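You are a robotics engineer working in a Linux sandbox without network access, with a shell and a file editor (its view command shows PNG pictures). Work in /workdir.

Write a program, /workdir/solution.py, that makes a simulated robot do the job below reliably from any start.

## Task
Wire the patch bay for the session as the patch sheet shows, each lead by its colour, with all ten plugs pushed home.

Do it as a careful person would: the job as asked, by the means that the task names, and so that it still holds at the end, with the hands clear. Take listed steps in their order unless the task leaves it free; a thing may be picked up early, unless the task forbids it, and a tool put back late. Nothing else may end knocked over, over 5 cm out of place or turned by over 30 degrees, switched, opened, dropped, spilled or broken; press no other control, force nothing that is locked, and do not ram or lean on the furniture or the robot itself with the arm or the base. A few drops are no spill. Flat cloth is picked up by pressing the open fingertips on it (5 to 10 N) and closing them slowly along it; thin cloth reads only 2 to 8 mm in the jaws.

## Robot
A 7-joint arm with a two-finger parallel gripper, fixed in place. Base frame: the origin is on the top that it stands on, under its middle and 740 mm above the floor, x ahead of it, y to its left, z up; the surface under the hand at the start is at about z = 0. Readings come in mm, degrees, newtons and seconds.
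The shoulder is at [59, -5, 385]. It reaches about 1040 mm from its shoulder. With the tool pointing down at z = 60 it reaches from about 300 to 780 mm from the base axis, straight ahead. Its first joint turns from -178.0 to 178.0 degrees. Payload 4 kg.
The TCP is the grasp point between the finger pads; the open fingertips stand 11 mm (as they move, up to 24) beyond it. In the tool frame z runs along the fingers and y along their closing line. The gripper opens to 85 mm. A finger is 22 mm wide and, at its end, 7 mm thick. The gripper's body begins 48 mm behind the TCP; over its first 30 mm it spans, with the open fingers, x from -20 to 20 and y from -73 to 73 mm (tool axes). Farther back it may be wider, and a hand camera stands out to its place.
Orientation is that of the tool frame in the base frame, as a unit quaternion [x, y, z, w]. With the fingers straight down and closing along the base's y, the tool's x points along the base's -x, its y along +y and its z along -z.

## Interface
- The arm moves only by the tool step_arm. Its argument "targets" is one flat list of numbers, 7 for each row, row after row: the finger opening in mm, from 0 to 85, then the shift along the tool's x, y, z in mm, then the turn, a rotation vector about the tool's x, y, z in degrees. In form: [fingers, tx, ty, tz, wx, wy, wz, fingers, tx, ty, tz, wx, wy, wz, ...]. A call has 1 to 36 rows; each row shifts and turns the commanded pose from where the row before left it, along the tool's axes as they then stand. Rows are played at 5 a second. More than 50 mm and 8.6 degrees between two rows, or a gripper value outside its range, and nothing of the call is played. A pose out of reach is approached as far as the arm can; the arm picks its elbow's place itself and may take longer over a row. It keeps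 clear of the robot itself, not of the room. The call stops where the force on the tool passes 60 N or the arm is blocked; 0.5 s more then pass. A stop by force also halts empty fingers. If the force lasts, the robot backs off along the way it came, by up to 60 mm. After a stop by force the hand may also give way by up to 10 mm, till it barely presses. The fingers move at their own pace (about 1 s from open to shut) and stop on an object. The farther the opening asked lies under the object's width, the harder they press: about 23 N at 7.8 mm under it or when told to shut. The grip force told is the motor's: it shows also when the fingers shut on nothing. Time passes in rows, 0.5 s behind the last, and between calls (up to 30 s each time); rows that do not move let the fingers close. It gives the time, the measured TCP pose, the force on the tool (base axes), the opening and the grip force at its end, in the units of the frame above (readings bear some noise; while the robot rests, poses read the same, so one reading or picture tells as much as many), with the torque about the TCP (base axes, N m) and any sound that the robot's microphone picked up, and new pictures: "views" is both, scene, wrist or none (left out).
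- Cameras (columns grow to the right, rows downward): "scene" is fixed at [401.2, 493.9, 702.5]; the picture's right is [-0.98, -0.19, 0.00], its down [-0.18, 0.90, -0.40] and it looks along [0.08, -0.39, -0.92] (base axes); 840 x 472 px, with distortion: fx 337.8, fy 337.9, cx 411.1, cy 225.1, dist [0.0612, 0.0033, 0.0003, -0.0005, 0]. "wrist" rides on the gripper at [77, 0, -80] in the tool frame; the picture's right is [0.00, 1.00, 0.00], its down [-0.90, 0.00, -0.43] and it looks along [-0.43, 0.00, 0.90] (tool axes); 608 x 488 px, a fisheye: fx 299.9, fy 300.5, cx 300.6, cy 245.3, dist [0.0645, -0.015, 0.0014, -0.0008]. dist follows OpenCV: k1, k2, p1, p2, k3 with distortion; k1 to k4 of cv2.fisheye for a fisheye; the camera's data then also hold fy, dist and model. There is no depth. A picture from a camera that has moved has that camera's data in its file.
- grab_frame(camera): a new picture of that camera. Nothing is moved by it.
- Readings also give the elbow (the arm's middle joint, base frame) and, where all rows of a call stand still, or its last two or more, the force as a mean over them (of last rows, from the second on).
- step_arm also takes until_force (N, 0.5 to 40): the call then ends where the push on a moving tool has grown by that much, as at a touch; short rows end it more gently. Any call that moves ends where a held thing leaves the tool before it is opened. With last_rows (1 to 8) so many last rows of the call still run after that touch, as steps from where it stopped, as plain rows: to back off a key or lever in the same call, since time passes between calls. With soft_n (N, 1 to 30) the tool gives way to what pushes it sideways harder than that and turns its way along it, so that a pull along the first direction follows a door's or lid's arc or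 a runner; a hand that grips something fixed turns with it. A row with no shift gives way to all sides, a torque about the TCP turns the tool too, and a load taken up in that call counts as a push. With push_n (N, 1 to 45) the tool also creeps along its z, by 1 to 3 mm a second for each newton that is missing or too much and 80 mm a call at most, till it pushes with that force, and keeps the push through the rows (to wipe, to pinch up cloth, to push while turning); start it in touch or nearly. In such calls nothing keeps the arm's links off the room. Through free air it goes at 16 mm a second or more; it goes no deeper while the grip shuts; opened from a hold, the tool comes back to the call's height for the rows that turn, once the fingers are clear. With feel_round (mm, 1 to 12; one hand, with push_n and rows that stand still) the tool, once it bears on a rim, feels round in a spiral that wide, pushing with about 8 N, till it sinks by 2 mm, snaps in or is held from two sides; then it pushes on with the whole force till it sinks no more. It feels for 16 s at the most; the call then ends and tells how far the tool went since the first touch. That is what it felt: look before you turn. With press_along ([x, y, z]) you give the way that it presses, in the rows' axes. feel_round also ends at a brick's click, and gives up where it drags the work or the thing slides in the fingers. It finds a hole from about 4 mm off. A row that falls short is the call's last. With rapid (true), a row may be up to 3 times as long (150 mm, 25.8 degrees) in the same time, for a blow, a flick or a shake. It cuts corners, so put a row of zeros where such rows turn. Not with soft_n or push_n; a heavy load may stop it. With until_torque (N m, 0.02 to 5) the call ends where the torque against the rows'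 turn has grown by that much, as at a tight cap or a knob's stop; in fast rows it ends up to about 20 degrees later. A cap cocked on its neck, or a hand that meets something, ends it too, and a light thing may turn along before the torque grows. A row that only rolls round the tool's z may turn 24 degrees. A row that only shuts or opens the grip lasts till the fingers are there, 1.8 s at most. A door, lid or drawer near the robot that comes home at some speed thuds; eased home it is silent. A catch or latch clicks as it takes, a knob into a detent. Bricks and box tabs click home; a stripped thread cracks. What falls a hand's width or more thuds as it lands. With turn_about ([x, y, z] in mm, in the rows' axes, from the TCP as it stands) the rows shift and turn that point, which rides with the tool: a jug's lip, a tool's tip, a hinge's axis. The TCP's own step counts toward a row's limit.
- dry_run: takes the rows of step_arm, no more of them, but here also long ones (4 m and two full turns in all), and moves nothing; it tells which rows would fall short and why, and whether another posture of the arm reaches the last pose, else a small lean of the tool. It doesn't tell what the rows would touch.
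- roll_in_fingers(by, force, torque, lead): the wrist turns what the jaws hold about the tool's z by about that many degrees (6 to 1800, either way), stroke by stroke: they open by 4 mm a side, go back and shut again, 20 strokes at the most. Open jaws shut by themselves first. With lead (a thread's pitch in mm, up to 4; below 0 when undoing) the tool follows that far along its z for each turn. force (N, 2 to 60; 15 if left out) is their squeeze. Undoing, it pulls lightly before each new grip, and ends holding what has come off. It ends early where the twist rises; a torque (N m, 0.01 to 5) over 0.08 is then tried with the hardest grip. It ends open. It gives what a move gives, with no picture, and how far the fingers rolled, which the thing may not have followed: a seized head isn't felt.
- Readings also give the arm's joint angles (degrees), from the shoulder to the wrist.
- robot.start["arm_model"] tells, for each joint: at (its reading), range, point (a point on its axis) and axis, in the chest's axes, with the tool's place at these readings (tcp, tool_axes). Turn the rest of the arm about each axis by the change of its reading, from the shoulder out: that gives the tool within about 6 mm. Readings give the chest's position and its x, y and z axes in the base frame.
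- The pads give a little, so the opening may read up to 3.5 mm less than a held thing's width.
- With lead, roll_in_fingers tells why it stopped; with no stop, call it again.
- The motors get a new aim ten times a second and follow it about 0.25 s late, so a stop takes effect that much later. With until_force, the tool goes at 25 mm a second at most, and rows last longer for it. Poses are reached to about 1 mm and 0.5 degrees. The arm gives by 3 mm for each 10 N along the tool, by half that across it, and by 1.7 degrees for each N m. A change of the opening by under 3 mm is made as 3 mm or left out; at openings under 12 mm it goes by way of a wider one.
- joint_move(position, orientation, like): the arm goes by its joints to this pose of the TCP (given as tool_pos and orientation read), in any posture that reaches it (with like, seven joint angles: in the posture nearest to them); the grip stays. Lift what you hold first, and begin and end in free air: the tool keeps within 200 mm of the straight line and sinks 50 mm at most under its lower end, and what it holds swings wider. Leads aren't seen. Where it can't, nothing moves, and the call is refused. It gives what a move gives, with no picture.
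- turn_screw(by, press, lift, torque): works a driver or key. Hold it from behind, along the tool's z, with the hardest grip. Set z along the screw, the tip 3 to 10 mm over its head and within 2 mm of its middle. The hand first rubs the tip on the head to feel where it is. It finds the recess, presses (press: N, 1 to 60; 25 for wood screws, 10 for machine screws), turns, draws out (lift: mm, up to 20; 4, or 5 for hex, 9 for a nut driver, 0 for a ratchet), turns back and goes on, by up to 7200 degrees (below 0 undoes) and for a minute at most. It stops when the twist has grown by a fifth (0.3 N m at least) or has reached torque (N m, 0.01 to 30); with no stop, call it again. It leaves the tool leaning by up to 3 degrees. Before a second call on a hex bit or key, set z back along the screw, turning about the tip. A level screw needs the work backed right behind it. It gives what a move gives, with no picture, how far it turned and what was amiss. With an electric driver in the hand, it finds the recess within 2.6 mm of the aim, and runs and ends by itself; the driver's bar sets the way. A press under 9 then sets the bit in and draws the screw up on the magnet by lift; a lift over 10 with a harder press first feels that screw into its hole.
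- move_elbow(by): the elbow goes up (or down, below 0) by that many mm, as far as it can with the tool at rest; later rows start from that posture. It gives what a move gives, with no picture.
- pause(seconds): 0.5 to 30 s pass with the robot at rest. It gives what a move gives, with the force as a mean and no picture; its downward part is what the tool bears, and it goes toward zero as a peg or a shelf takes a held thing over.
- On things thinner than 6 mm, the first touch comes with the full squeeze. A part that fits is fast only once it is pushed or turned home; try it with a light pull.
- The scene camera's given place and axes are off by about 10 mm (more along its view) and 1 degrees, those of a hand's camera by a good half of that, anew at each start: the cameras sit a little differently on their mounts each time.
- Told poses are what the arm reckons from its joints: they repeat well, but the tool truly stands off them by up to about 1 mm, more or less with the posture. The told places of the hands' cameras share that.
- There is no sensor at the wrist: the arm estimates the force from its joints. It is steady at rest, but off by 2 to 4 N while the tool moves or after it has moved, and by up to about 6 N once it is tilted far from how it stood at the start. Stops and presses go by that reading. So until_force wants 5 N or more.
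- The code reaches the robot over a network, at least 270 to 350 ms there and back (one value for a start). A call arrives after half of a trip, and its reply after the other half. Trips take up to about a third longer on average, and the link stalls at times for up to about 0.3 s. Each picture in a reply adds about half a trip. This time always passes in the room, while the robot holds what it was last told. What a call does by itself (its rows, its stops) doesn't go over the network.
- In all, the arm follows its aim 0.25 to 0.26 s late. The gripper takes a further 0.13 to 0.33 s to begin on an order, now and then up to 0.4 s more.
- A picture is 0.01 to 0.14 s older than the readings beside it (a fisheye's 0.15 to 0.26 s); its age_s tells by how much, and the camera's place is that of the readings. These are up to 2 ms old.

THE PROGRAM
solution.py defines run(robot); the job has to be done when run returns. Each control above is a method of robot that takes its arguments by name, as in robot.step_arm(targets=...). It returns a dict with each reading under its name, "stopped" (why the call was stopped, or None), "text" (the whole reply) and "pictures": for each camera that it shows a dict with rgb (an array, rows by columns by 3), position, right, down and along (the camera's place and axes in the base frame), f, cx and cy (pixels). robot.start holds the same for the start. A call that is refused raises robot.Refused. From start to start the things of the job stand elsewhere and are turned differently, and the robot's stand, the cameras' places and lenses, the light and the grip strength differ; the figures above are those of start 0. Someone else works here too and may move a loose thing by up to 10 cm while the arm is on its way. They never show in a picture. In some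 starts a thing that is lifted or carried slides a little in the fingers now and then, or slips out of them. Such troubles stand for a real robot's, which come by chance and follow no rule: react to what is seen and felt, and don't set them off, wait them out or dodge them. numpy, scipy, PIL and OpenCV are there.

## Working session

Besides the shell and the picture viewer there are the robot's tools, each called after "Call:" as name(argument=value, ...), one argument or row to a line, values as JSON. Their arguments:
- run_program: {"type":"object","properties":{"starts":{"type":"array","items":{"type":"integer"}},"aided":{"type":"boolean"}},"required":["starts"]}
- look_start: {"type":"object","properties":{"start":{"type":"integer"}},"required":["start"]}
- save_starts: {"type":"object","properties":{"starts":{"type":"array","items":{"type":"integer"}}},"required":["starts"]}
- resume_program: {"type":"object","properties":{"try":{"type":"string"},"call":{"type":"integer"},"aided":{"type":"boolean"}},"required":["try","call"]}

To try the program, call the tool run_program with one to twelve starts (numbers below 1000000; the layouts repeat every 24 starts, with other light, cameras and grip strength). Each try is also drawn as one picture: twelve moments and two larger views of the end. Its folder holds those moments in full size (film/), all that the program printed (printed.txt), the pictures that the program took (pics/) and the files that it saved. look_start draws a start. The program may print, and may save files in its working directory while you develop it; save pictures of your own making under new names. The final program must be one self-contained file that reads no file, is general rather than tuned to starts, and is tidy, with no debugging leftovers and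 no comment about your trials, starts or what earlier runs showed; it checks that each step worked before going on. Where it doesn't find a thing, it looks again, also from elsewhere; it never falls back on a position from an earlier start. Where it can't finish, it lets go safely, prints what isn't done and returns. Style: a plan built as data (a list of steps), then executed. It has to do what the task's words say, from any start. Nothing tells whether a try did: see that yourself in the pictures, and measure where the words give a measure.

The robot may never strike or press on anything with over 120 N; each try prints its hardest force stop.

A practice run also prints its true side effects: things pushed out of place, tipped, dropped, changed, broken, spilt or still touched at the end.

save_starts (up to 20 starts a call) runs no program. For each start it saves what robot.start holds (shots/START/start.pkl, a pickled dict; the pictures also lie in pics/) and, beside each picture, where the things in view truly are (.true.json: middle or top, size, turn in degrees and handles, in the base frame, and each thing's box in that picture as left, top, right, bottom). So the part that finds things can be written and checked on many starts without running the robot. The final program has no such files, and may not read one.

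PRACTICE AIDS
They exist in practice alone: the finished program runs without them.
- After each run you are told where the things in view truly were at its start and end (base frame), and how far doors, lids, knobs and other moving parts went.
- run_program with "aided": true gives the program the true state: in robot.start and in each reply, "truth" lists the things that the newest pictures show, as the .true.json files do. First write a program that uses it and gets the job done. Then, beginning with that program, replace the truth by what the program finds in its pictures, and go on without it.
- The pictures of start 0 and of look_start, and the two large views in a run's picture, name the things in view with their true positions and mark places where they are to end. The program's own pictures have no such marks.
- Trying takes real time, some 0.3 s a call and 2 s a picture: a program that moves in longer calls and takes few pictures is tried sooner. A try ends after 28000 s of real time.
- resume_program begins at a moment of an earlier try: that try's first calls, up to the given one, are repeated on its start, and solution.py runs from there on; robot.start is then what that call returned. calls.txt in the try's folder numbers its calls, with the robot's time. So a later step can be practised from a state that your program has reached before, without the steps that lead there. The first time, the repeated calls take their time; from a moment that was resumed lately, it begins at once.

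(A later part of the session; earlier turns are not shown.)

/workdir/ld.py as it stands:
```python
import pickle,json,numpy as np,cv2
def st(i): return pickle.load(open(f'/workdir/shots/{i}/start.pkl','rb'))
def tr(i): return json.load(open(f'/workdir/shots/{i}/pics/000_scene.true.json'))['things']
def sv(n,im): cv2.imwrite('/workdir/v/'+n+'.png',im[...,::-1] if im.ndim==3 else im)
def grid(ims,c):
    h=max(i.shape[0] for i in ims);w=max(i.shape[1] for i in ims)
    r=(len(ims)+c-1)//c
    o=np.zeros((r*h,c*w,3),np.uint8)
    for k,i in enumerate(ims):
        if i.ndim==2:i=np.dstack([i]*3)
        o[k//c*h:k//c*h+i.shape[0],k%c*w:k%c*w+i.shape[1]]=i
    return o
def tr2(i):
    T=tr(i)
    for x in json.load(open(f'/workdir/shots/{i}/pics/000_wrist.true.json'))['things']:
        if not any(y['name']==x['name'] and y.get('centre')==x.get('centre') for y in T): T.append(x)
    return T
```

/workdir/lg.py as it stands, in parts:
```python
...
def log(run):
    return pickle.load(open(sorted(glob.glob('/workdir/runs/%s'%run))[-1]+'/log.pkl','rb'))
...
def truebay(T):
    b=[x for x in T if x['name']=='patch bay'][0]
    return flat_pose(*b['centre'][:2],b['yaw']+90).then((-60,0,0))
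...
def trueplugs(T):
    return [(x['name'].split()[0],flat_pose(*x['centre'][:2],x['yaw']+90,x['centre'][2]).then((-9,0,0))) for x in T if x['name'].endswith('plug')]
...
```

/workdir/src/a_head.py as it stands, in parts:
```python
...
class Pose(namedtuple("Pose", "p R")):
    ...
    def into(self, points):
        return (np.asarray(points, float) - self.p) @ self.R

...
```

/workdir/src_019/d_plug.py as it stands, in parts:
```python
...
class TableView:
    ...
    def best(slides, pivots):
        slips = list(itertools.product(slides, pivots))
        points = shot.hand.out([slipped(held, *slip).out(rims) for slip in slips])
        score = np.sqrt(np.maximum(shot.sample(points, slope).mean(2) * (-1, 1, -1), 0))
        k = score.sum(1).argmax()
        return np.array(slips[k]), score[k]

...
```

Call:
run_program(
  starts=[120,124,125,126,127,128,130,131,133,137,142,143],
  aided=false,
)

```text
start 120: the program ran to its end; ended at 685 s after 188 calls; force stops 0; side effects: none; picture: runs/019_start120/film.png
truly, at the start (base frame, mm): red patch lead middle [849.0, 168.0, 3.0]; red plug middle [812.0, 49.0, 7.0], turned 153.0 degrees; red plug middle [775.0, 68.0, 7.0], turned 153.0 degrees; yellow patch lead middle [255.0, 387.0, 3.0]; yellow plug middle [304.0, 272.0, 7.0], turned -166.0 degrees; yellow plug middle [263.0, 262.0, 7.0], turned -166.0 degrees; blue patch lead middle [209.0, 173.0, 3.0]; blue plug middle [179.0, 52.0, 7.0], turned 156.0 degrees; blue plug middle [141.0, 69.0, 7.0], turned 156.0 degrees; green patch lead middle [892.0, 296.0, 4.0]; green plug middle [906.0, 172.0, 7.0], turned 177.0 degrees; green plug middle [867.0, 174.0, 8.0], turned 178.0 degrees; white patch lead middle [83.0, 395.0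, 3.0]; white plug middle [127.0, 279.0, 7.0], turned -169.0 degrees; white plug middle [86.0, 271.0, 7.0], turned -169.0 degrees; patch sheet middle [467.0, -75.0, 133.0], turned 168.0 degrees
truly, at the end (base frame, mm): red patch lead middle [672.0, 341.0, 40.0]; red plug middle [699.0, 215.0, 71.0], turned 172.0 degrees; red plug middle [616.0, 227.0, 32.0], turned 172.0 degrees; yellow patch lead middle [610.0, 332.0, 28.0]; yellow plug middle [533.0, 239.0, 71.0], turned 171.0 degrees; yellow plug middle [671.0, 221.0, 32.0], turned 173.0 degrees; blue patch lead middle [460.0, 360.0, 28.0]; blue plug middle [394.0, 258.0, 32.0], turned 172.0 degrees; blue plug middle [477.0, 247.0, 71.0], turned 172.0 degrees; green patch lead middle [623.0, 337.0, 29.0]; green plug middle [560.0, 235.0, 32.0], turned 172.0 degrees; green plug middle [643.0, 223.0, 71.0], turned 172.0 degrees; white patch lead middle [448.0, 373.0, 42.0]; white plug middle [449.0, 250.0, 32.0], turned 172.0 degrees; white plug middle [422.0, 254.0, 71.0], turned 172.0 degrees; patch bay middle [537.0, 167.0, 46.0], turned 172.0 degrees
10 of 10 plugs are home.

start 124: the program ran to its end; ended at 642 s after 184 calls; force stops 0; side effects: none; picture: runs/019_start124/film.png
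truly, at the start (base frame, mm): red patch lead middle [828.0, -207.0, 3.0]; red plug middle [753.0, -308.0, 7.0], turned 135.0 degrees; red plug middle [725.0, -276.0, 7.0], turned 132.0 degrees; yellow patch lead middle [544.0, 96.0, 3.0]; yellow plug middle [464.0, -1.0, 7.0], turned 131.0 degrees; yellow plug middle [437.0, 30.0, 7.0], turned 132.0 degrees; blue patch lead middle [398.0, 18.0, 3.0]; blue plug middle [314.0, -73.0, 7.0], turned 106.0 degrees; blue plug middle [302.0, -33.0, 7.0], turned 106.0 degrees; green patch lead middle [869.0, -292.0, 3.0]; green plug middle [853.0, -416.0, 7.0], turned 163.0 degrees; green plug middle [813.0, -404.0, 7.0], turned 164.0 degrees; white patch lead middle [278.0, 107.0, 3.0]; white plug middle [184.0, 24.0, 7.0], turned 122.0 degrees; white plug middle [162.0, 60.0, 7.0], turned 122.0 degrees
truly, at the end (base frame, mm): red patch lead middle [725.0, -200.0, 28.0]; red plug middle [664.0, -308.0, 71.0], turned 134.0 degrees; red plug middle [606.0, -248.0, 32.0], turned 133.0 degrees; yellow patch lead middle [667.0, -161.0, 29.0]; yellow plug middle [548.0, -187.0, 71.0], turned 133.0 degrees; yellow plug middle [645.0, -287.0, 32.0], turned 134.0 degrees; blue patch lead middle [569.0, -49.0, 36.0]; blue plug middle [452.0, -85.0, 32.0], turned 133.0 degrees; blue plug middle [510.0, -146.0, 71.0], turned 133.0 degrees; green patch lead middle [679.0, -164.0, 31.0]; green plug middle [568.0, -207.0, 32.0], turned 133.0 degrees; green plug middle [625.0, -268.0, 71.0], turned 134.0 degrees; white patch lead middle [565.0, -29.0, 42.0]; white plug middle [490.0, -126.0, 32.0], turned 134.0 degrees; white plug middle [471.0, -105.0, 71.0], turned 134.0 degrees; patch bay middle [507.0, -245.0, 46.0], turned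 134.0 degrees
10 of 10 plugs are home.

start 125: the program ran to its end; ended at 731 s after 200 calls; force stops 0; side effects: none; picture: runs/019_start125/film.png
truly, at the start (base frame, mm): red patch lead middle [761.0, -349.0, 5.0]; red plug middle [681.0, -446.0, 7.0], turned 134.0 degrees; red plug middle [657.0, -415.0, 7.0], turned 132.0 degrees; yellow patch lead middle [512.0, 85.0, 4.0]; yellow plug middle [426.0, -7.0, 7.0], turned 128.0 degrees; yellow plug middle [402.0, 26.0, 7.0], turned 127.0 degrees; blue patch lead middle [381.0, 24.0, 3.0]; blue plug middle [300.0, -72.0, 7.0], turned 130.0 degrees; blue plug middle [273.0, -39.0, 7.0], turned 130.0 degrees; green patch lead middle [763.0, -384.0, 5.0]; green plug middle [767.0, -508.0, 7.0], turned 169.0 degrees; green plug middle [725.0, -504.0, 7.0], turned 172.0 degrees; white patch lead middle [259.0, 179.0, 3.0]; white plug middle [223.0, 60.0, 7.0], turned 154.0 degrees; white plug middle [185.0, 78.0, 7.0], turned 154.0 degrees; patch sheet middle [402.0, -421.0, 133.0], turned 142.0 degrees
truly, at the end (base frame, mm): red patch lead middle [741.0, -202.0, 24.0]; red plug middle [674.0, -306.0, 71.0], turned 128.0 degrees; red plug middle [622.0, -240.0, 32.0], turned 129.0 degrees; yellow patch lead middle [691.0, -161.0, 28.0]; yellow plug middle [570.0, -175.0, 71.0], turned 128.0 degrees; yellow plug middle [657.0, -284.0, 32.0], turned 129.0 degrees; blue patch lead middle [600.0, -36.0, 28.0]; blue plug middle [483.0, -65.0, 32.0], turned 128.0 degrees; blue plug middle [535.0, -131.0, 71.0], turned 129.0 degrees; green patch lead middle [702.0, -163.0, 30.0]; green plug middle [587.0, -197.0, 32.0], turned 128.0 degrees; green plug middle [639.0, -262.0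, 71.0], turned 129.0 degrees; white patch lead middle [601.0, -19.0, 41.0]; white plug middle [518.0, -109.0, 32.0], turned 129.0 degrees; white plug middle [500.0, -87.0, 71.0], turned 129.0 degrees; patch bay middle [524.0, -229.0, 46.0], turned 128.0 degrees
10 of 10 plugs are home.

start 126: the program ran to its end; ended at 736 s after 202 calls; force stops 0; side effects: none; picture: runs/019_start126/film.png
truly, at the start (base frame, mm): red patch lead middle [814.0, -305.0, 3.0]; red plug middle [733.0, -400.0, 7.0], turned 130.0 degrees; yellow patch lead middle [418.0, 16.0, 3.0]; yellow plug middle [337.0, -79.0, 7.0], turned 130.0 degrees; yellow plug middle [310.0, -47.0, 7.0], turned 130.0 degrees; blue patch lead middle [360.0, 65.0, 3.0]; blue plug middle [276.0, -28.0, 7.0], turned 128.0 degrees; blue plug middle [250.0, 5.0, 7.0], turned 128.0 degrees; green patch lead middle [771.0, -406.0, 3.0]; green plug middle [735.0, -513.0, 7.0], turned 169.0 degrees; green plug middle [694.0, -505.0, 7.0], turned 169.0 degrees; white patch lead middle [358.0, 167.0, 3.0]; white plug middle [259.0, 91.0, 7.0], turned 118.0 degrees; white plug middle [239.0, 128.0, 7.0], turned 118.0 degrees; patch sheet middle [313.0, -399.0, 133.0], turned 134.0 degrees; patch bay middle [522.0, -235.0, 46.0], turned 148.0 degrees
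truly, at the end (base frame, mm): red patch lead middle [718.0, -137.0, 28.0]; red plug middle [689.0, -259.0, 71.0], turned 148.0 degrees; red plug middle [619.0, -214.0, 32.0], turned 147.0 degrees; yellow patch lead middle [656.0, -115.0, 29.0]; yellow plug middle [548.0, -168.0, 71.0], turned 147.0 degrees; yellow plug middle [666.0, -243.0, 32.0], turned 148.0 degrees; blue patch lead middle [532.0, -28.0, 28.0]; blue plug middle [430.0, -94.0, 32.0], turned 147.0 degrees; blue plug middle [500.0, -139.0, 71.0], turned 148.0 degrees; green patch lead middle [666.0, -113.0, 30.0]; green plug middle [571.0, -184.0, 32.0], turned 147.0 degrees; green plug middle [642.0, -229.0, 71.0], turned 148.0 degrees; white patch lead middle [526.0, -12.0, 41.0]; white plug middle [477.0, -124.0, 32.0], turned 147.0 degrees; white plug middle [453.0, -109.0, 71.0], turned 147.0 degrees; patch bay middle [522.0, -235.0, 46.0], turned 148.0 degrees
10 of 10 plugs are home.

start 127: the program ran to its end; ended at 726 s after 196 calls; force stops 0; side effects: none; picture: runs/019_start127/film.png
truly, at the start (base frame, mm): red patch lead middle [794.0, -319.0, 3.0]; yellow patch lead middle [345.0, -14.0, 5.0]; yellow plug middle [259.0, -104.0, 7.0], turned 125.0 degrees; yellow plug middle [235.0, -70.0, 7.0], turned 125.0 degrees; blue patch lead middle [399.0, 81.0, 3.0]; blue plug middle [315.0, -12.0, 7.0], turned 128.0 degrees; blue plug middle [289.0, 22.0, 7.0], turned 128.0 degrees; green patch lead middle [799.0, -443.0, 3.0]; green plug middle [737.0, -551.0, 7.0], turned 141.0 degrees; green plug middle [705.0, -525.0, 7.0], turned 141.0 degrees; white patch lead middle [348.0, 173.0, 3.0]; white plug middle [255.0, 90.0, 7.0], turned 122.0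 degrees; white plug middle [233.0, 125.0, 7.0], turned 122.0 degrees
truly, at the end (base frame, mm): red patch lead middle [740.0, -156.0, 29.0]; red plug middle [635.0, -218.0, 32.0], turned 144.0 degrees; red plug middle [704.0, -266.0, 71.0], turned 145.0 degrees; yellow patch lead middle [674.0, -127.0, 26.0]; yellow plug middle [567.0, -168.0, 71.0], turned 144.0 degrees; yellow plug middle [680.0, -250.0, 32.0], turned 144.0 degrees; blue patch lead middle [560.0, -27.0, 28.0]; blue plug middle [454.0, -86.0, 32.0], turned 144.0 degrees; blue plug middle [522.0, -135.0, 71.0], turned 144.0 degrees; green patch lead middle [692.0, -122.0, 30.0]; green plug middle [590.0, -185.0, 32.0], turned 144.0 degrees; green plug middle [658.0, -234.0, 71.0], turned 144.0 degrees; white patch lead middle [554.0, -10.0, 40.0]; white plug middle [499.0, -119.0, 32.0], turned 144.0 degrees; white plug middle [477.0, -102.0, 71.0], turned 145.0 degrees; patch bay middle [537.0, -233.0, 46.0], turned 144.0 degrees
10 of 10 plugs are home.

start 128: the program ran to its end; ended at 728 s after 206 calls; force stops 0; side effects: none; picture: runs/019_start128/film.png
truly, at the start (base frame, mm): red patch lead middle [793.0, -333.0, 3.0]; yellow patch lead middle [480.0, 43.0, 3.0]; yellow plug middle [384.0, -38.0, 7.0], turned 121.0 degrees; yellow plug middle [363.0, -2.0, 7.0], turned 121.0 degrees; blue patch lead middle [317.0, -5.0, 3.0]; blue plug middle [291.0, -129.0, 7.0], turned 150.0 degrees; blue plug middle [255.0, -108.0, 7.0], turned 150.0 degrees; green patch lead middle [831.0, -496.0, 3.0]; green plug middle [740.0, -582.0, 7.0], turned 124.0 degrees; green plug middle [717.0, -547.0, 7.0], turned 124.0 degrees; white patch lead middle [222.0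, 87.0, 3.0]; white plug middle [198.0, -35.0, 7.0], turned 159.0 degrees; white plug middle [158.0, -20.0, 7.0], turned 159.0 degrees; patch bay middle [509.0, -253.0, 46.0], turned 136.0 degrees
truly, at the end (base frame, mm): red patch lead middle [725.0, -199.0, 28.0]; red plug middle [668.0, -309.0, 71.0], turned 136.0 degrees; red plug middle [607.0, -251.0, 32.0], turned 136.0 degrees; yellow patch lead middle [664.0, -162.0, 28.0]; yellow plug middle [547.0, -193.0, 71.0], turned 136.0 degrees; yellow plug middle [648.0, -289.0, 32.0], turned 137.0 degrees; blue patch lead middle [559.0, -52.0, 30.0]; blue plug middle [445.0, -96.0, 32.0], turned 136.0 degrees; blue plug middle [506.0, -154.0, 71.0], turned 137.0 degrees; green patch lead middle [676.0, -163.0, 30.0]; green plug middle [567.0, -212.0, 32.0], turned 136.0 degrees; green plug middle [628.0, -270.0, 71.0], turned 137.0 degrees; white patch lead middle [554.0, -33.0, 39.0]; white plug middle [486.0, -135.0, 32.0], turned 137.0 degrees; white plug middle [465.0, -115.0, 71.0], turned 137.0 degrees; patch bay middle [508.0, -253.0, 46.0], turned 136.0 degrees
10 of 10 plugs are home.

start 130: the program ran to its end; ended at 660 s after 178 calls; force stops 0; side effects: none; picture: runs/019_start130/film.png
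truly, at the start (base frame, mm): red patch lead middle [693.0, -313.0, 3.0]; red plug middle [636.0, -424.0, 7.0], turned 144.0 degrees; yellow patch lead middle [395.0, 13.0, 5.0]; yellow plug middle [305.0, -74.0, 9.0], turned -40.0 degrees; yellow plug middle [285.0, -25.0, 7.0], turned -80.0 degrees; blue patch lead middle [276.0, 56.0, 3.0]; blue plug middle [206.0, -44.0, 7.0], turned 133.0 degrees; blue plug middle [171.0, -18.0, 7.0], turned 133.0 degrees; green patch lead middle [730.0, -475.0, 3.0]; green plug middle [660.0, -579.0, 7.0], turned 136.0 degrees; green plug middle [630.0, -550.0, 7.0], turned 136.0 degrees; white patch lead middle [235.0, 249.0, 3.0]; white plug middle [200.0, 129.0, 7.0], turned 154.0 degrees; white plug middle [162.0, 147.0, 7.0], turned 154.0 degrees
truly, at the end (base frame, mm): red patch lead middle [648.0, -211.0, 30.0]; red plug middle [533.0, -252.0, 32.0], turned 134.0 degrees; red plug middle [591.0, -312.0, 71.0], turned 135.0 degrees; yellow patch lead middle [593.0, -165.0, 32.0]; yellow plug middle [571.0, -292.0, 32.0], turned -45.0 degrees; yellow plug middle [474.0, -192.0, 71.0], turned -46.0 degrees; blue patch lead middle [491.0, -51.0, 28.0]; blue plug middle [376.0, -91.0, 32.0], turned 134.0 degrees; blue plug middle [435.0, -151.0, 71.0], turned 135.0 degrees; green patch lead middle [605.0, -166.0, 33.0]; green plug middle [494.0, -212.0, 32.0], turned 134.0 degrees; green plug middle [552.0, -272.0, 71.0], turned 134.0 degrees; white patch lead middle [489.0, -34.0, 40.0]; white plug middle [415.0, -131.0, 32.0], turned 134.0 degrees; white plug middle [396.0, -111.0, 71.0], turned 135.0 degrees; patch bay middle [434.0, -250.0, 46.0], turned 134.0 degrees
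10 of 10 plugs are home.

start 131: the program ran to its end; ended at 649 s after 186 calls; force stops 0; side effects: none; picture: runs/019_start131/film.png
truly, at the start (base frame, mm): red patch lead middle [770.0, -139.0, 3.0]; red plug middle [770.0, -264.0, 7.0], turned 170.0 degrees; red plug middle [729.0, -257.0, 7.0], turned 170.0 degrees; yellow patch lead middle [461.0, 59.0, 3.0]; yellow plug middle [387.0, -43.0, 7.0], turned 134.0 degrees; yellow plug middle [358.0, -13.0, 7.0], turned 134.0 degrees; blue patch lead middle [307.0, 14.0, 3.0]; blue plug middle [202.0, -54.0, 7.0], turned 113.0 degrees; blue plug middle [185.0, -16.0, 7.0], turned 113.0 degrees; green patch lead middle [859.0, -441.0, 3.0]; green plug middle [783.0, -540.0, 7.0], turned 133.0 degrees; green plug middle [755.0, -510.0, 7.0], turned 133.0 degrees; white patch lead middle [323.0, 240.0, 3.0]; white plug middle [286.0, 121.0, 7.0], turned 153.0 degrees; white plug middle [248.0, 140.0, 7.0], turned 153.0 degrees; patch sheet middle [358.0, -389.0, 133.0], turned 127.0 degrees
truly, at the end (base frame, mm): red patch lead middle [732.0, -201.0, 28.0]; red plug middle [663.0, -304.0, 71.0], turned 129.0 degrees; red plug middle [610.0, -239.0, 32.0], turned 129.0 degrees; yellow patch lead middle [680.0, -158.0, 31.0]; yellow plug middle [558.0, -174.0, 71.0], turned 128.0 degrees; yellow plug middle [646.0, -282.0, 32.0], turned 130.0 degrees; blue patch lead middle [587.0, -35.0, 28.0]; blue plug middle [470.0, -65.0, 32.0], turned 128.0 degrees; blue plug middle [522.0, -130.0, 71.0], turned 129.0 degrees; green patch lead middle [690.0, -160.0, 32.0]; green plug middle [575.0, -196.0, 32.0], turned 129.0 degrees; green plug middle [628.0, -261.0, 71.0],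 turned 129.0 degrees; white patch lead middle [586.0, -17.0, 40.0]; white plug middle [505.0, -108.0, 32.0], turned 129.0 degrees; white plug middle [487.0, -87.0, 71.0], turned 129.0 degrees; patch bay middle [512.0, -229.0, 46.0], turned 129.0 degrees
10 of 10 plugs are home.

start 133: the program ran to its end; ended at 739 s after 204 calls; force stops 0; side effects: none; picture: runs/019_start133/film.png
truly, at the start (base frame, mm): red patch lead middle [698.0, -372.0, 3.0]; red plug middle [641.0, -476.0, 7.0], turned 151.0 degrees; red plug middle [604.0, -456.0, 7.0], turned 151.0 degrees; yellow patch lead middle [443.0, 80.0, 3.0]; yellow plug middle [383.0, -30.0, 7.0], turned 142.0 degrees; yellow plug middle [350.0, -4.0, 7.0], turned 142.0 degrees; blue patch lead middle [422.0, 159.0, 3.0]; blue plug middle [355.0, 54.0, 7.0], turned 138.0 degrees; blue plug middle [324.0, 83.0, 7.0], turned 138.0 degrees; green patch lead middle [842.0, -440.0, 3.0]; green plug middle [760.0, -534.0, 7.0], turned 129.0 degrees; green plug middle [733.0, -501.0, 7.0], turned 129.0 degrees; white patch lead middle [269.0, 135.0, 3.0]; white plug middle [195.0, 35.0, 7.0], turned 134.0 degrees; white plug middle [166.0, 65.0, 7.0], turned 134.0 degrees
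truly, at the end (base frame, mm): red patch lead middle [770.0, -191.0, 26.0]; red plug middle [703.0, -286.0, 71.0], turned 133.0 degrees; red plug middle [646.0, -225.0, 32.0], turned 132.0 degrees; yellow patch lead middle [708.0, -140.0, 28.0]; yellow plug middle [589.0, -163.0, 71.0], turned 132.0 degrees; yellow plug middle [683.0, -265.0, 32.0], turned 133.0 degrees; blue patch lead middle [610.0, -22.0, 28.0]; blue plug middle [494.0, -60.0, 32.0], turned 132.0 degrees; blue plug middle [551.0, -121.0, 71.0], turned 133.0 degrees; green patch lead middle [719.0, -141.0, 30.0]; green plug middle [608.0, -183.0, 32.0], turned 133.0 degrees; green plug middle [665.0, -245.0, 71.0], turned 133.0 degrees; white patch lead middle [609.0, -6.0, 42.0]; white plug middle [532.0, -101.0, 32.0], turned 133.0 degrees; white plug middle [513.0, -80.0, 71.0], turned 133.0 degrees; patch bay middle [547.0, -220.0, 46.0], turned 133.0 degrees
10 of 10 plugs are home.

start 137: the program ran to its end; ended at 671 s after 187 calls; force stops 0; side effects: none; picture: runs/019_start137/film.png
truly, at the start (base frame, mm): red patch lead middle [705.0, -359.0, 4.0]; red plug middle [659.0, -475.0, 7.0], turned 148.0 degrees; red plug middle [623.0, -454.0, 7.0], turned 149.0 degrees; yellow patch lead middle [471.0, 105.0, 3.0]; yellow plug middle [419.0, -9.0, 7.0], turned 146.0 degrees; yellow plug middle [385.0, 14.0, 7.0], turned 146.0 degrees; blue patch lead middle [338.0, 7.0, 3.0]; blue plug middle [247.0, -80.0, 7.0], turned 108.0 degrees; blue plug middle [235.0, -40.0, 7.0], turned 108.0 degrees; green patch lead middle [914.0, -310.0, 3.0]; green plug middle [838.0, -409.0, 7.0], turned 133.0 degrees; green plug middle [809.0, -378.0, 7.0], turned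 133.0 degrees; white patch lead middle [271.0, 177.0, 3.0]; white plug middle [210.0, 68.0, 7.0], turned 141.0 degrees; white plug middle [178.0, 95.0, 7.0], turned 141.0 degrees; patch sheet middle [313.0, -384.0, 133.0], turned 133.0 degrees
truly, at the end (base frame, mm): red patch lead middle [756.0, -190.0, 27.0]; red plug middle [685.0, -291.0, 71.0], turned 128.0 degrees; red plug middle [633.0, -225.0, 32.0], turned 128.0 degrees; yellow patch lead middle [701.0, -144.0, 28.0]; yellow plug middle [581.0, -159.0, 71.0], turned 128.0 degrees; yellow plug middle [668.0, -268.0, 32.0], turned 129.0 degrees; blue patch lead middle [615.0, -26.0, 35.0]; blue plug middle [494.0, -49.0, 32.0], turned 128.0 degrees; blue plug middle [546.0, -115.0, 71.0], turned 128.0 degrees; green patch lead middle [714.0, -153.0, 29.0]; green plug middle [598.0, -181.0, 32.0], turned 128.0 degrees; green plug middle [650.0, -247.0, 71.0], turned 129.0 degrees; white patch lead middle [610.0, -3.0, 39.0]; white plug middle [528.0, -93.0, 32.0], turned 129.0 degrees; white plug middle [511.0, -71.0, 71.0], turned 129.0 degrees; patch bay middle [534.0, -213.0, 46.0], turned 128.0 degrees
10 of 10 plugs are home.

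start 142: the program ran to its end; ended at 646 s after 181 calls; force stops 0; side effects: none; picture: runs/019_start142/film.png
truly, at the start (base frame, mm): red patch lead middle [784.0, 153.0, 3.0]; red plug middle [831.0, 37.0, 7.0], turned -168.0 degrees; red plug middle [790.0, 28.0, 7.0], turned -168.0 degrees; yellow patch lead middle [268.0, 392.0, 5.0]; yellow plug middle [331.0, 281.0, 7.0], turned -158.0 degrees; yellow plug middle [293.0, 272.0, 7.0], turned -158.0 degrees; blue patch lead middle [210.0, 399.0, 5.0]; blue plug middle [220.0, 278.0, 7.0], turned 174.0 degrees; blue plug middle [181.0, 275.0, 7.0], turned 175.0 degrees; green patch lead middle [950.0, 211.0, 3.0]; green plug middle [924.0, 88.0, 7.0], turned 159.0 degrees; green plug middle [885.0, 104.0, 7.0], turned 159.0 degrees; white patch lead middle [12.0, 364.0, 3.0]; white plug middle [101.0, 275.0, 7.0], turned -145.0 degrees; white plug middle [66.0, 251.0, 7.0], turned -145.0 degrees; patch bay middle [520.0, 135.0, 46.0], turned 177.0 degrees
truly, at the end (base frame, mm): red patch lead middle [645.0, 318.0, 28.0]; red plug middle [677.0, 198.0, 71.0], turned 177.0 degrees; red plug middle [593.0, 202.0, 32.0], turned 177.0 degrees; yellow patch lead middle [563.0, 294.0, 30.0]; yellow plug middle [510.0, 206.0, 71.0], turned 177.0 degrees; yellow plug middle [649.0, 199.0, 32.0], turned 178.0 degrees; blue patch lead middle [458.0, 301.0, 34.0]; blue plug middle [370.0, 212.0, 32.0], turned 176.0 degrees; blue plug middle [453.0, 208.0, 71.0], turned 177.0 degrees; green patch lead middle [591.0, 313.0, 36.0]; green plug middle [538.0, 204.0, 32.0], turned 177.0 degrees; green plug middle [621.0, 200.0, 71.0], turned 177.0 degrees; white patch lead middle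 [414.0, 331.0, 35.0]; white plug middle [425.0, 210.0, 32.0], turned 177.0 degrees; white plug middle [397.0, 211.0, 71.0], turned 177.0 degrees; patch bay middle [520.0, 135.0, 46.0], turned 177.0 degrees
10 of 10 plugs are home.

start 143: the program ran to its end; ended at 752 s after 208 calls; force stops 0; side effects: none; picture: runs/019_start143/film.png
truly, at the start (base frame, mm): red patch lead middle [840.0, -294.0, 3.0]; red plug middle [758.0, -388.0, 7.0], turned 129.0 degrees; red plug middle [731.0, -355.0, 7.0], turned 129.0 degrees; yellow patch lead middle [443.0, 41.0, 3.0]; yellow plug middle [366.0, -57.0, 7.0], turned 132.0 degrees; yellow plug middle [338.0, -26.0, 7.0], turned 132.0 degrees; blue patch lead middle [379.0, 104.0, 3.0]; blue plug middle [310.0, -1.0, 7.0], turned 137.0 degrees; blue plug middle [280.0, 28.0, 7.0], turned 137.0 degrees; green patch lead middle [865.0, -387.0, 3.0]; green plug middle [816.0, -502.0, 7.0], turned 148.0 degrees; green plug middle [781.0, -480.0, 7.0], turned 148.0 degrees; white patch lead middle [264.0, 41.0, 3.0]; white plug middle [193.0, -63.0, 7.0], turned 119.0 degrees; white plug middle [173.0, -26.0, 7.0], turned 119.0 degrees; patch sheet middle [466.0, -461.0, 133.0], turned 145.0 degrees
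truly, at the end (base frame, mm): red patch lead middle [726.0, -145.0, 39.0]; red plug middle [699.0, -273.0, 71.0], turned 138.0 degrees; red plug middle [637.0, -217.0, 32.0], turned 137.0 degrees; yellow patch lead middle [693.0, -128.0, 31.0]; yellow plug middle [575.0, -160.0, 71.0], turned 137.0 degrees; yellow plug middle [678.0, -255.0, 32.0], turned 138.0 degrees; blue patch lead middle [583.0, -15.0, 31.0]; blue plug middle [472.0, -65.0, 32.0], turned 137.0 degrees; blue plug middle [534.0, -122.0, 71.0], turned 138.0 degrees; green patch lead middle [704.0, -127.0, 38.0]; green plug middle [596.0, -179.0, 32.0], turned 137.0 degrees; green plug middle [657.0, -236.0, 71.0], turned 138.0 degrees; white patch lead middle [555.0, 11.0, 39.0]; white plug middle [513.0, -103.0, 32.0], turned 137.0 degrees; white plug middle [493.0, -84.0, 71.0], turned 137.0 degrees; patch bay middle [538.0, -221.0, 46.0], turned 137.0 degrees
10 of 10 plugs are home.
```

```bash
cd /workdir && ls runs/019_start130 runs/019_start130/film | tr '\n' ' '; echo; for d in runs/019_*; do echo -n "$(basename $d): "; grep -ci 'thud' $d/calls.txt | tr '\n' ' '; grep -ci 'left the tool' $d/calls.txt| tr '\n' ' '; cat $d/printed.txt; done; sed -n '20,24p' runs/019_start130/calls.txt | cut -c1-250; ls runs/019_start130/pics | head -24 | tr '\n' ' '; cmp solution.py final_019.py
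```

```text
runs/019_start130: calls.txt film film.png pics printed.txt solution.py  runs/019_start130/film: 00_0s.png 01_26s.png 02_45s.png 03_73s.png 04_118s.png 05_149s.png 06_178s.png 07_257s.png 08_347s.png 09_463s.png 10_550s.png 11_660s.png 
019_start120: 0 0 10 of 10 plugs are home.
019_start124: 0 0 10 of 10 plugs are home.
019_start125: 0 0 10 of 10 plugs are home.
019_start126: 0 0 10 of 10 plugs are home.
019_start127: 0 0 10 of 10 plugs are home.
019_start128: 0 0 10 of 10 plugs are home.
019_start130: 0 0 10 of 10 plugs are home.
019_start131: 0 0 10 of 10 plugs are home.
019_start133: 0 0 10 of 10 plugs are home.
019_start137: 0 0 10 of 10 plugs are home.
019_start142: 0 0 10 of 10 plugs are home.
019_start143: 0 0 10 of 10 plugs are home.
20 103.3 s step_arm
21 106.2 s step_arm
22 108.3 s step_arm
23 110.4 s step_arm
24 112.5 s step_arm
000_scene.json 000_scene.png 000_wrist.json 000_wrist.png 001_scene.json 001_scene.png 004_wrist.json 004_wrist.png 005_wrist.json 005_wrist.png 007_scene.json 007_scene.png 008_wrist.json 008_wrist.png 010_wrist.json 010_wrist.png 011_wrist.json 011_wrist.png 013_wrist.json 013_wrist.png 014_wrist.json 014_wrist.png 016_wrist.json 016_wrist.png 
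```

View /workdir/runs/019_start130/film.png

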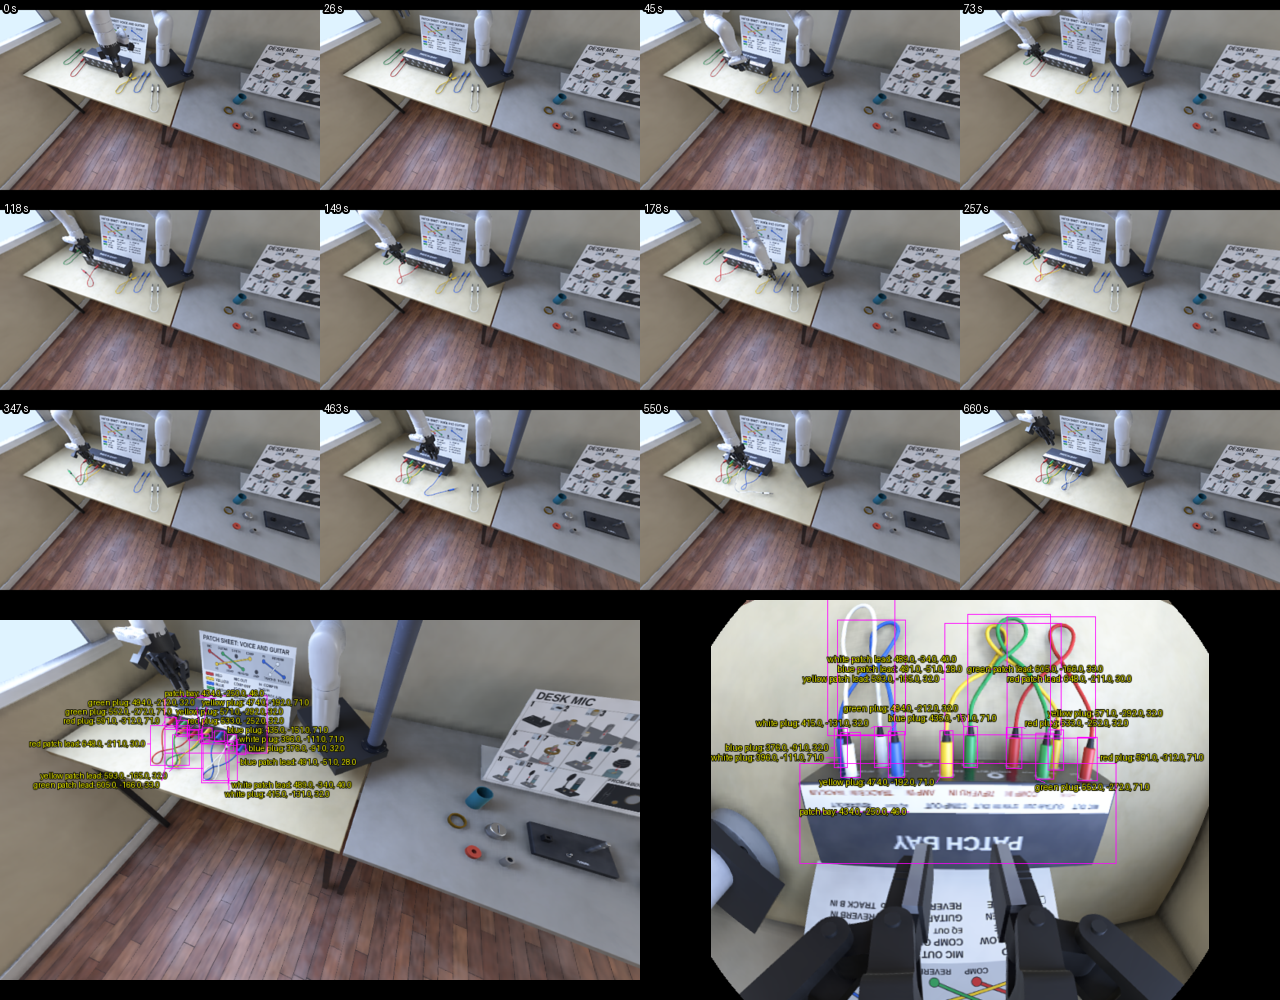

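```bash
cd /workdir && cat > ver.py <<'E'
import numpy as np,sys
W="Ro0 Ri1 Yo3 Yi0 Bo4 Bi5 Go1 Gi2 Wo5 Wi4".split()
for line in sys.stdin:
    v=[float(x) for x in line.split()]; s,(bx,by,yaw),P=v[0],v[1:4],np.array(v[4:]).reshape(10,2)
    ys=np.array([(154 if k[1]=='o' else 126)-56*int(k[2]) for k in W]); best=None
    for d in np.linspace(-.5,.5,11):
        a=np.radians(yaw+90+d); q=(P-[bx,by])@np.array([[np.cos(a),-np.sin(a)],[np.sin(a),np.cos(a)]])+[60,0]
        if best is None or q[:,0].std()<best[:,0].std(): best=q
    print(int(s),'depth %.1f..%.1f of 30'%(best[:,0].min()+40,best[:,0].max()+40),'off socket max %.1f'%abs(best[:,1]-ys).max())
E
python3 ver.py <<'E'
120 537 167 172 699 215 616 227 533 239 671 221 477 247 394 258 643 223 560 235 422 254 449 250
124 507 -245 134 664 -308 606 -248 548 -187 645 -287 510 -146 452 -85 625 -268 568 -207 471 -105 490 -126
125 524 -229 128 674 -306 622 -240 570 -175 657 -284 535 -131 483 -65 639 -262 587 -197 500 -87 518 -109
126 522 -235 148 689 -259 619 -214 548 -168 666 -243 500 -139 430 -94 642 -229 571 -184 453 -109 477 -124
127 537 -233 144 704 -266 635 -218 567 -168 680 -250 522 -135 454 -86 658 -234 590 -185 477 -102 499 -119
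128 508 -253 136 668 -309 607 -251 547 -193 648 -289 506 -154 445 -96 628 -270 567 -212 465 -115 486 -135
130 434 -250 134 591 -312 533 -252 474 -192 571 -292 435 -151 376 -91 552 -272 494 -212 396 -111 415 -131
131 512 -229 129 663 -304 610 -239 558 -174 646 -282 522 -130 470 -65 628 -261 575 -196 487 -87 505 -108
133 547 -220 133 703 -286 646 -225 589 -163 683 -265 551 -121 494 -60 665 -245 608 -183 513 -80 532 -101
137 534 -213 128 685 -291 633 -225 581 -159 668 -268 546 -115 494 -49 650 -247 598 -181 511 -71 528 -93
142 520 135 177 677 198 593 202 510 206 649 199 453 208 370 212 621 200 538 204 397 211 425 210
143 538 -221 137 699 -273 637 -217 575 -160 678 -255 534 -122 472 -65 657 -236 596 -179 493 -84 513 -103
E
cat > ev.py <<'E'
import glob,json,sys,numpy as np
for d in sorted(glob.glob('/workdir/runs/'+sys.argv[1])):
    rec=[];ins=0;off=0
    for f in sorted(glob.glob(d+'/pics/*_wrist.json')):
        j=json.load(open(f)); j=j.get('camera',j); z=j['position'][2]; t=np.degrees(np.arccos(-j['along'][2]))
        if abs(z-287.4)<4 and abs(t-25.5)<2: ins+=1
        if abs(z-252.5)<4 and abs(t-35.5)<2: rec.append(f.split('/')[-1][:3])
    print(d.split('/')[-1],'inspections',ins,'recoveries',rec)
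E
head -c 400 runs/019_start130/pics/004_wrist.json; echo; python3 ev.py '018_start[27]1'; python3 ev.py '019*'
python3 - <<'E'
import glob,json,cv2,numpy as np
T=[]
for d in sorted(glob.glob('/workdir/runs/019*')):
    for f in sorted(glob.glob(d+'/pics/*_wrist.json')):
        j=json.load(open(f)); j=j.get('camera',j)
        if j['position'][2]>350 and -j['along'][2]<0.6: T.append(cv2.imread(f[:-4]+'png')[30:330,100:500]); break
cv2.imwrite('/workdir/v/a.png',np.vstack([np.hstack(T[k:k+4]) for k in (0,4,8)]))
E
```

```text
120 depth 28.1..30.2 of 30 off socket max 0.7
124 depth 29.0..30.4 of 30 off socket max 0.5
125 depth 29.9..30.8 of 30 off socket max 0.7
126 depth 29.5..30.8 of 30 off socket max 0.8
127 depth 28.8..30.4 of 30 off socket max 0.8
128 depth 29.5..30.3 of 30 off socket max 0.9
130 depth 30.3..31.0 of 30 off socket max 0.7
131 depth 29.2..30.3 of 30 off socket max 0.7
133 depth 29.9..30.6 of 30 off socket max 0.8
137 depth 29.1..30.2 of 30 off socket max 0.9
142 depth 29.5..30.3 of 30 off socket max 0.7
143 depth 29.3..30.5 of 30 off socket max 0.3
{"position": [649.7, -239.5, 419.0], "right": [-0.7409, 0.6717, 0.0022], "down": [0.6048, 0.6658, 0.4371], "along": [0.2921, 0.3251, -0.8994], "f": 299.9, "cx": 300.6, "cy": 245.3, "fy": 300.5, "dist": [0.0645, -0.015, 0.0014, -0.0008], "model": "fisheye", "age_s": 0.248}
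018_start21 inspections 20 recoveries ['113']
018_start71 inspections 21 recoveries []
019_start120 inspections 20 recoveries []
019_start124 inspections 20 recoveries []
019_start125 inspections 20 recoveries []
019_start126 inspections 20 recoveries ['166']
019_start127 inspections 20 recoveries []
019_start128 inspections 20 recoveries []
019_start130 inspections 20 recoveries []
019_start131 inspections 20 recoveries []
019_start133 inspections 20 recoveries []
019_start137 inspections 20 recoveries []
019_start142 inspections 20 recoveries []
019_start143 inspections 20 recoveries []
```

View /workdir/v/a.png

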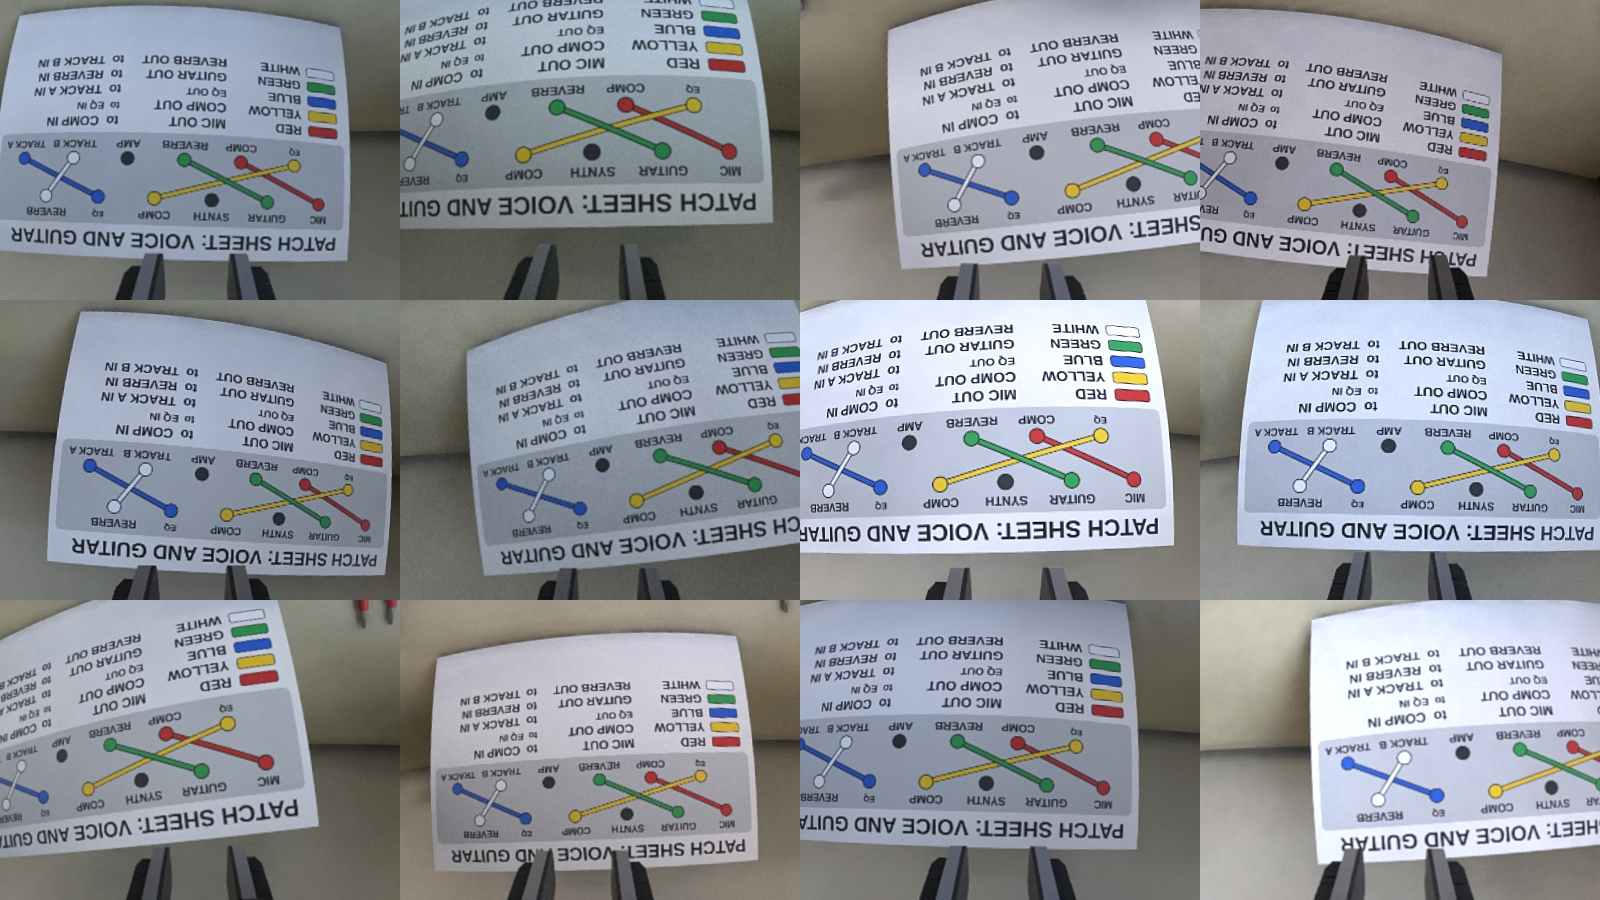

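```bash
cd /workdir && cat > dp.py <<'E'
from lg import *
import sys,re
A=[]
for d in sorted(glob.glob('/workdir/runs/'+sys.argv[1])):
    L=pickle.load(open(d+'/log.pkl','rb')); T=L[-1]['truth']
    if not A: print([x for x in T if x['name'] in('patch bay','red plug')][:2])
    bay=truebay(T); P=trueplugs(T); q=np.array([bay.into(p.p) for c,p in P]); dep=q[:,0]+49
    res=dep-np.polyval(np.polyfit(q[:,1],dep,1),q[:,1])
    k=res.argmin(); A.append(res)
    print(d.split('/')[-1],dep.mean().round(1),res.min().round(1),P[k][0],q[k,2].round(),end=' | ')
print(); print(np.percentile(np.concatenate(A),[0,5,25,50,75,95,100]).round(2))
E
python3 dp.py '018*'; grep -h ' gap ' runs/018*/dbg.txt | awk '{printf "%.1f\n",$NF}' | sort -n | uniq -c | tr '\n' ';'; grep -h "snap" runs/018*/dbg.txt | sed 's/.*push \[ *\([0-9.]*\).*\] \[ *\(-*[0-9.]*\) .*/\1 \2/' | python3 -c "
import sys,numpy as np
a=np.array([[float(x) for x in l.split()] for l in sys.stdin if len(l.split())==2]); print(); print(len(a),np.percentile(a,[0,5,50,95,100],axis=0).T.round(1))"
python3 - <<'E'
import glob,cv2,numpy as np
F=sorted(glob.glob('/workdir/runs/019_start126/pics/*_wrist.png')); k=[i for i,f in enumerate(F) if '/166_' in f][0]
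G=sorted(glob.glob('/workdir/runs/019_start120/pics/*_wrist.png'))
print([f[-13:-10] for f in F[k-3:k+1]],[f[-13:-10] for f in G[-11:]])
r=lambda f:cv2.resize(cv2.imread(f),(400,321))
cv2.imwrite('/workdir/v/a.png',np.vstack([np.hstack([r(f) for f in F[k-3:k+1]]),np.hstack([cv2.resize(cv2.imread(f)[90:290,140:460],(800,500),interpolation=cv2.INTER_CUBIC) for f in (G[-10],G[-9])])]))
E
```

```text
[{'name': 'red plug', 'centre': [605.0, -239.0, 32.0], 'size': [14.0, 14.0, 80.0], 'yaw': 128.0, 'tilt': 91, 'foot_top_z': [23.0, 40.0]}, {'name': 'red plug', 'centre': [657.0, -305.0, 71.0], 'size': [14.0, 14.0, 80.0], 'yaw': 129.0, 'tilt': 91, 'foot_top_z': [63.0, 79.0]}]
018_start16 29.6 -1.1 green 71.0 | 018_start18 29.6 -1.1 red 32.0 | 018_start19 29.4 -0.6 blue 71.0 | 018_start20 29.6 -1.4 green 71.0 | 018_start21 29.9 -0.3 green 32.0 | 018_start25 30.1 -0.4 green 32.0 | 018_start26 29.7 -0.4 yellow 71.0 | 018_start31 29.7 -0.5 white 71.0 | 018_start38 29.6 -0.5 white 71.0 | 018_start51 29.7 -1.0 yellow 32.0 | 018_start61 30.1 -1.0 white 32.0 | 018_start71 30.2 -0.3 blue 71.0 | 
[-1.4  -0.53 -0.18  0.03  0.24  0.53  0.72]
      3 -0.5;     26 -0.0;     12 0.0;      1 0.1;     92 0.5;      5 0.6;     79 1.0;      3 1.1;     12 1.5;      1 1.6;      6 2.0;      1 8.0;
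120 [[ 27.2  29.5  30.8  33.2  34.7]
 [-18.8 -18.  -12.8  -7.3  -5.1]]
['162', '163', '165', '166'] ['218', '219', '220', '221', '222', '223', '224', '225', '226', '227', '228']
```

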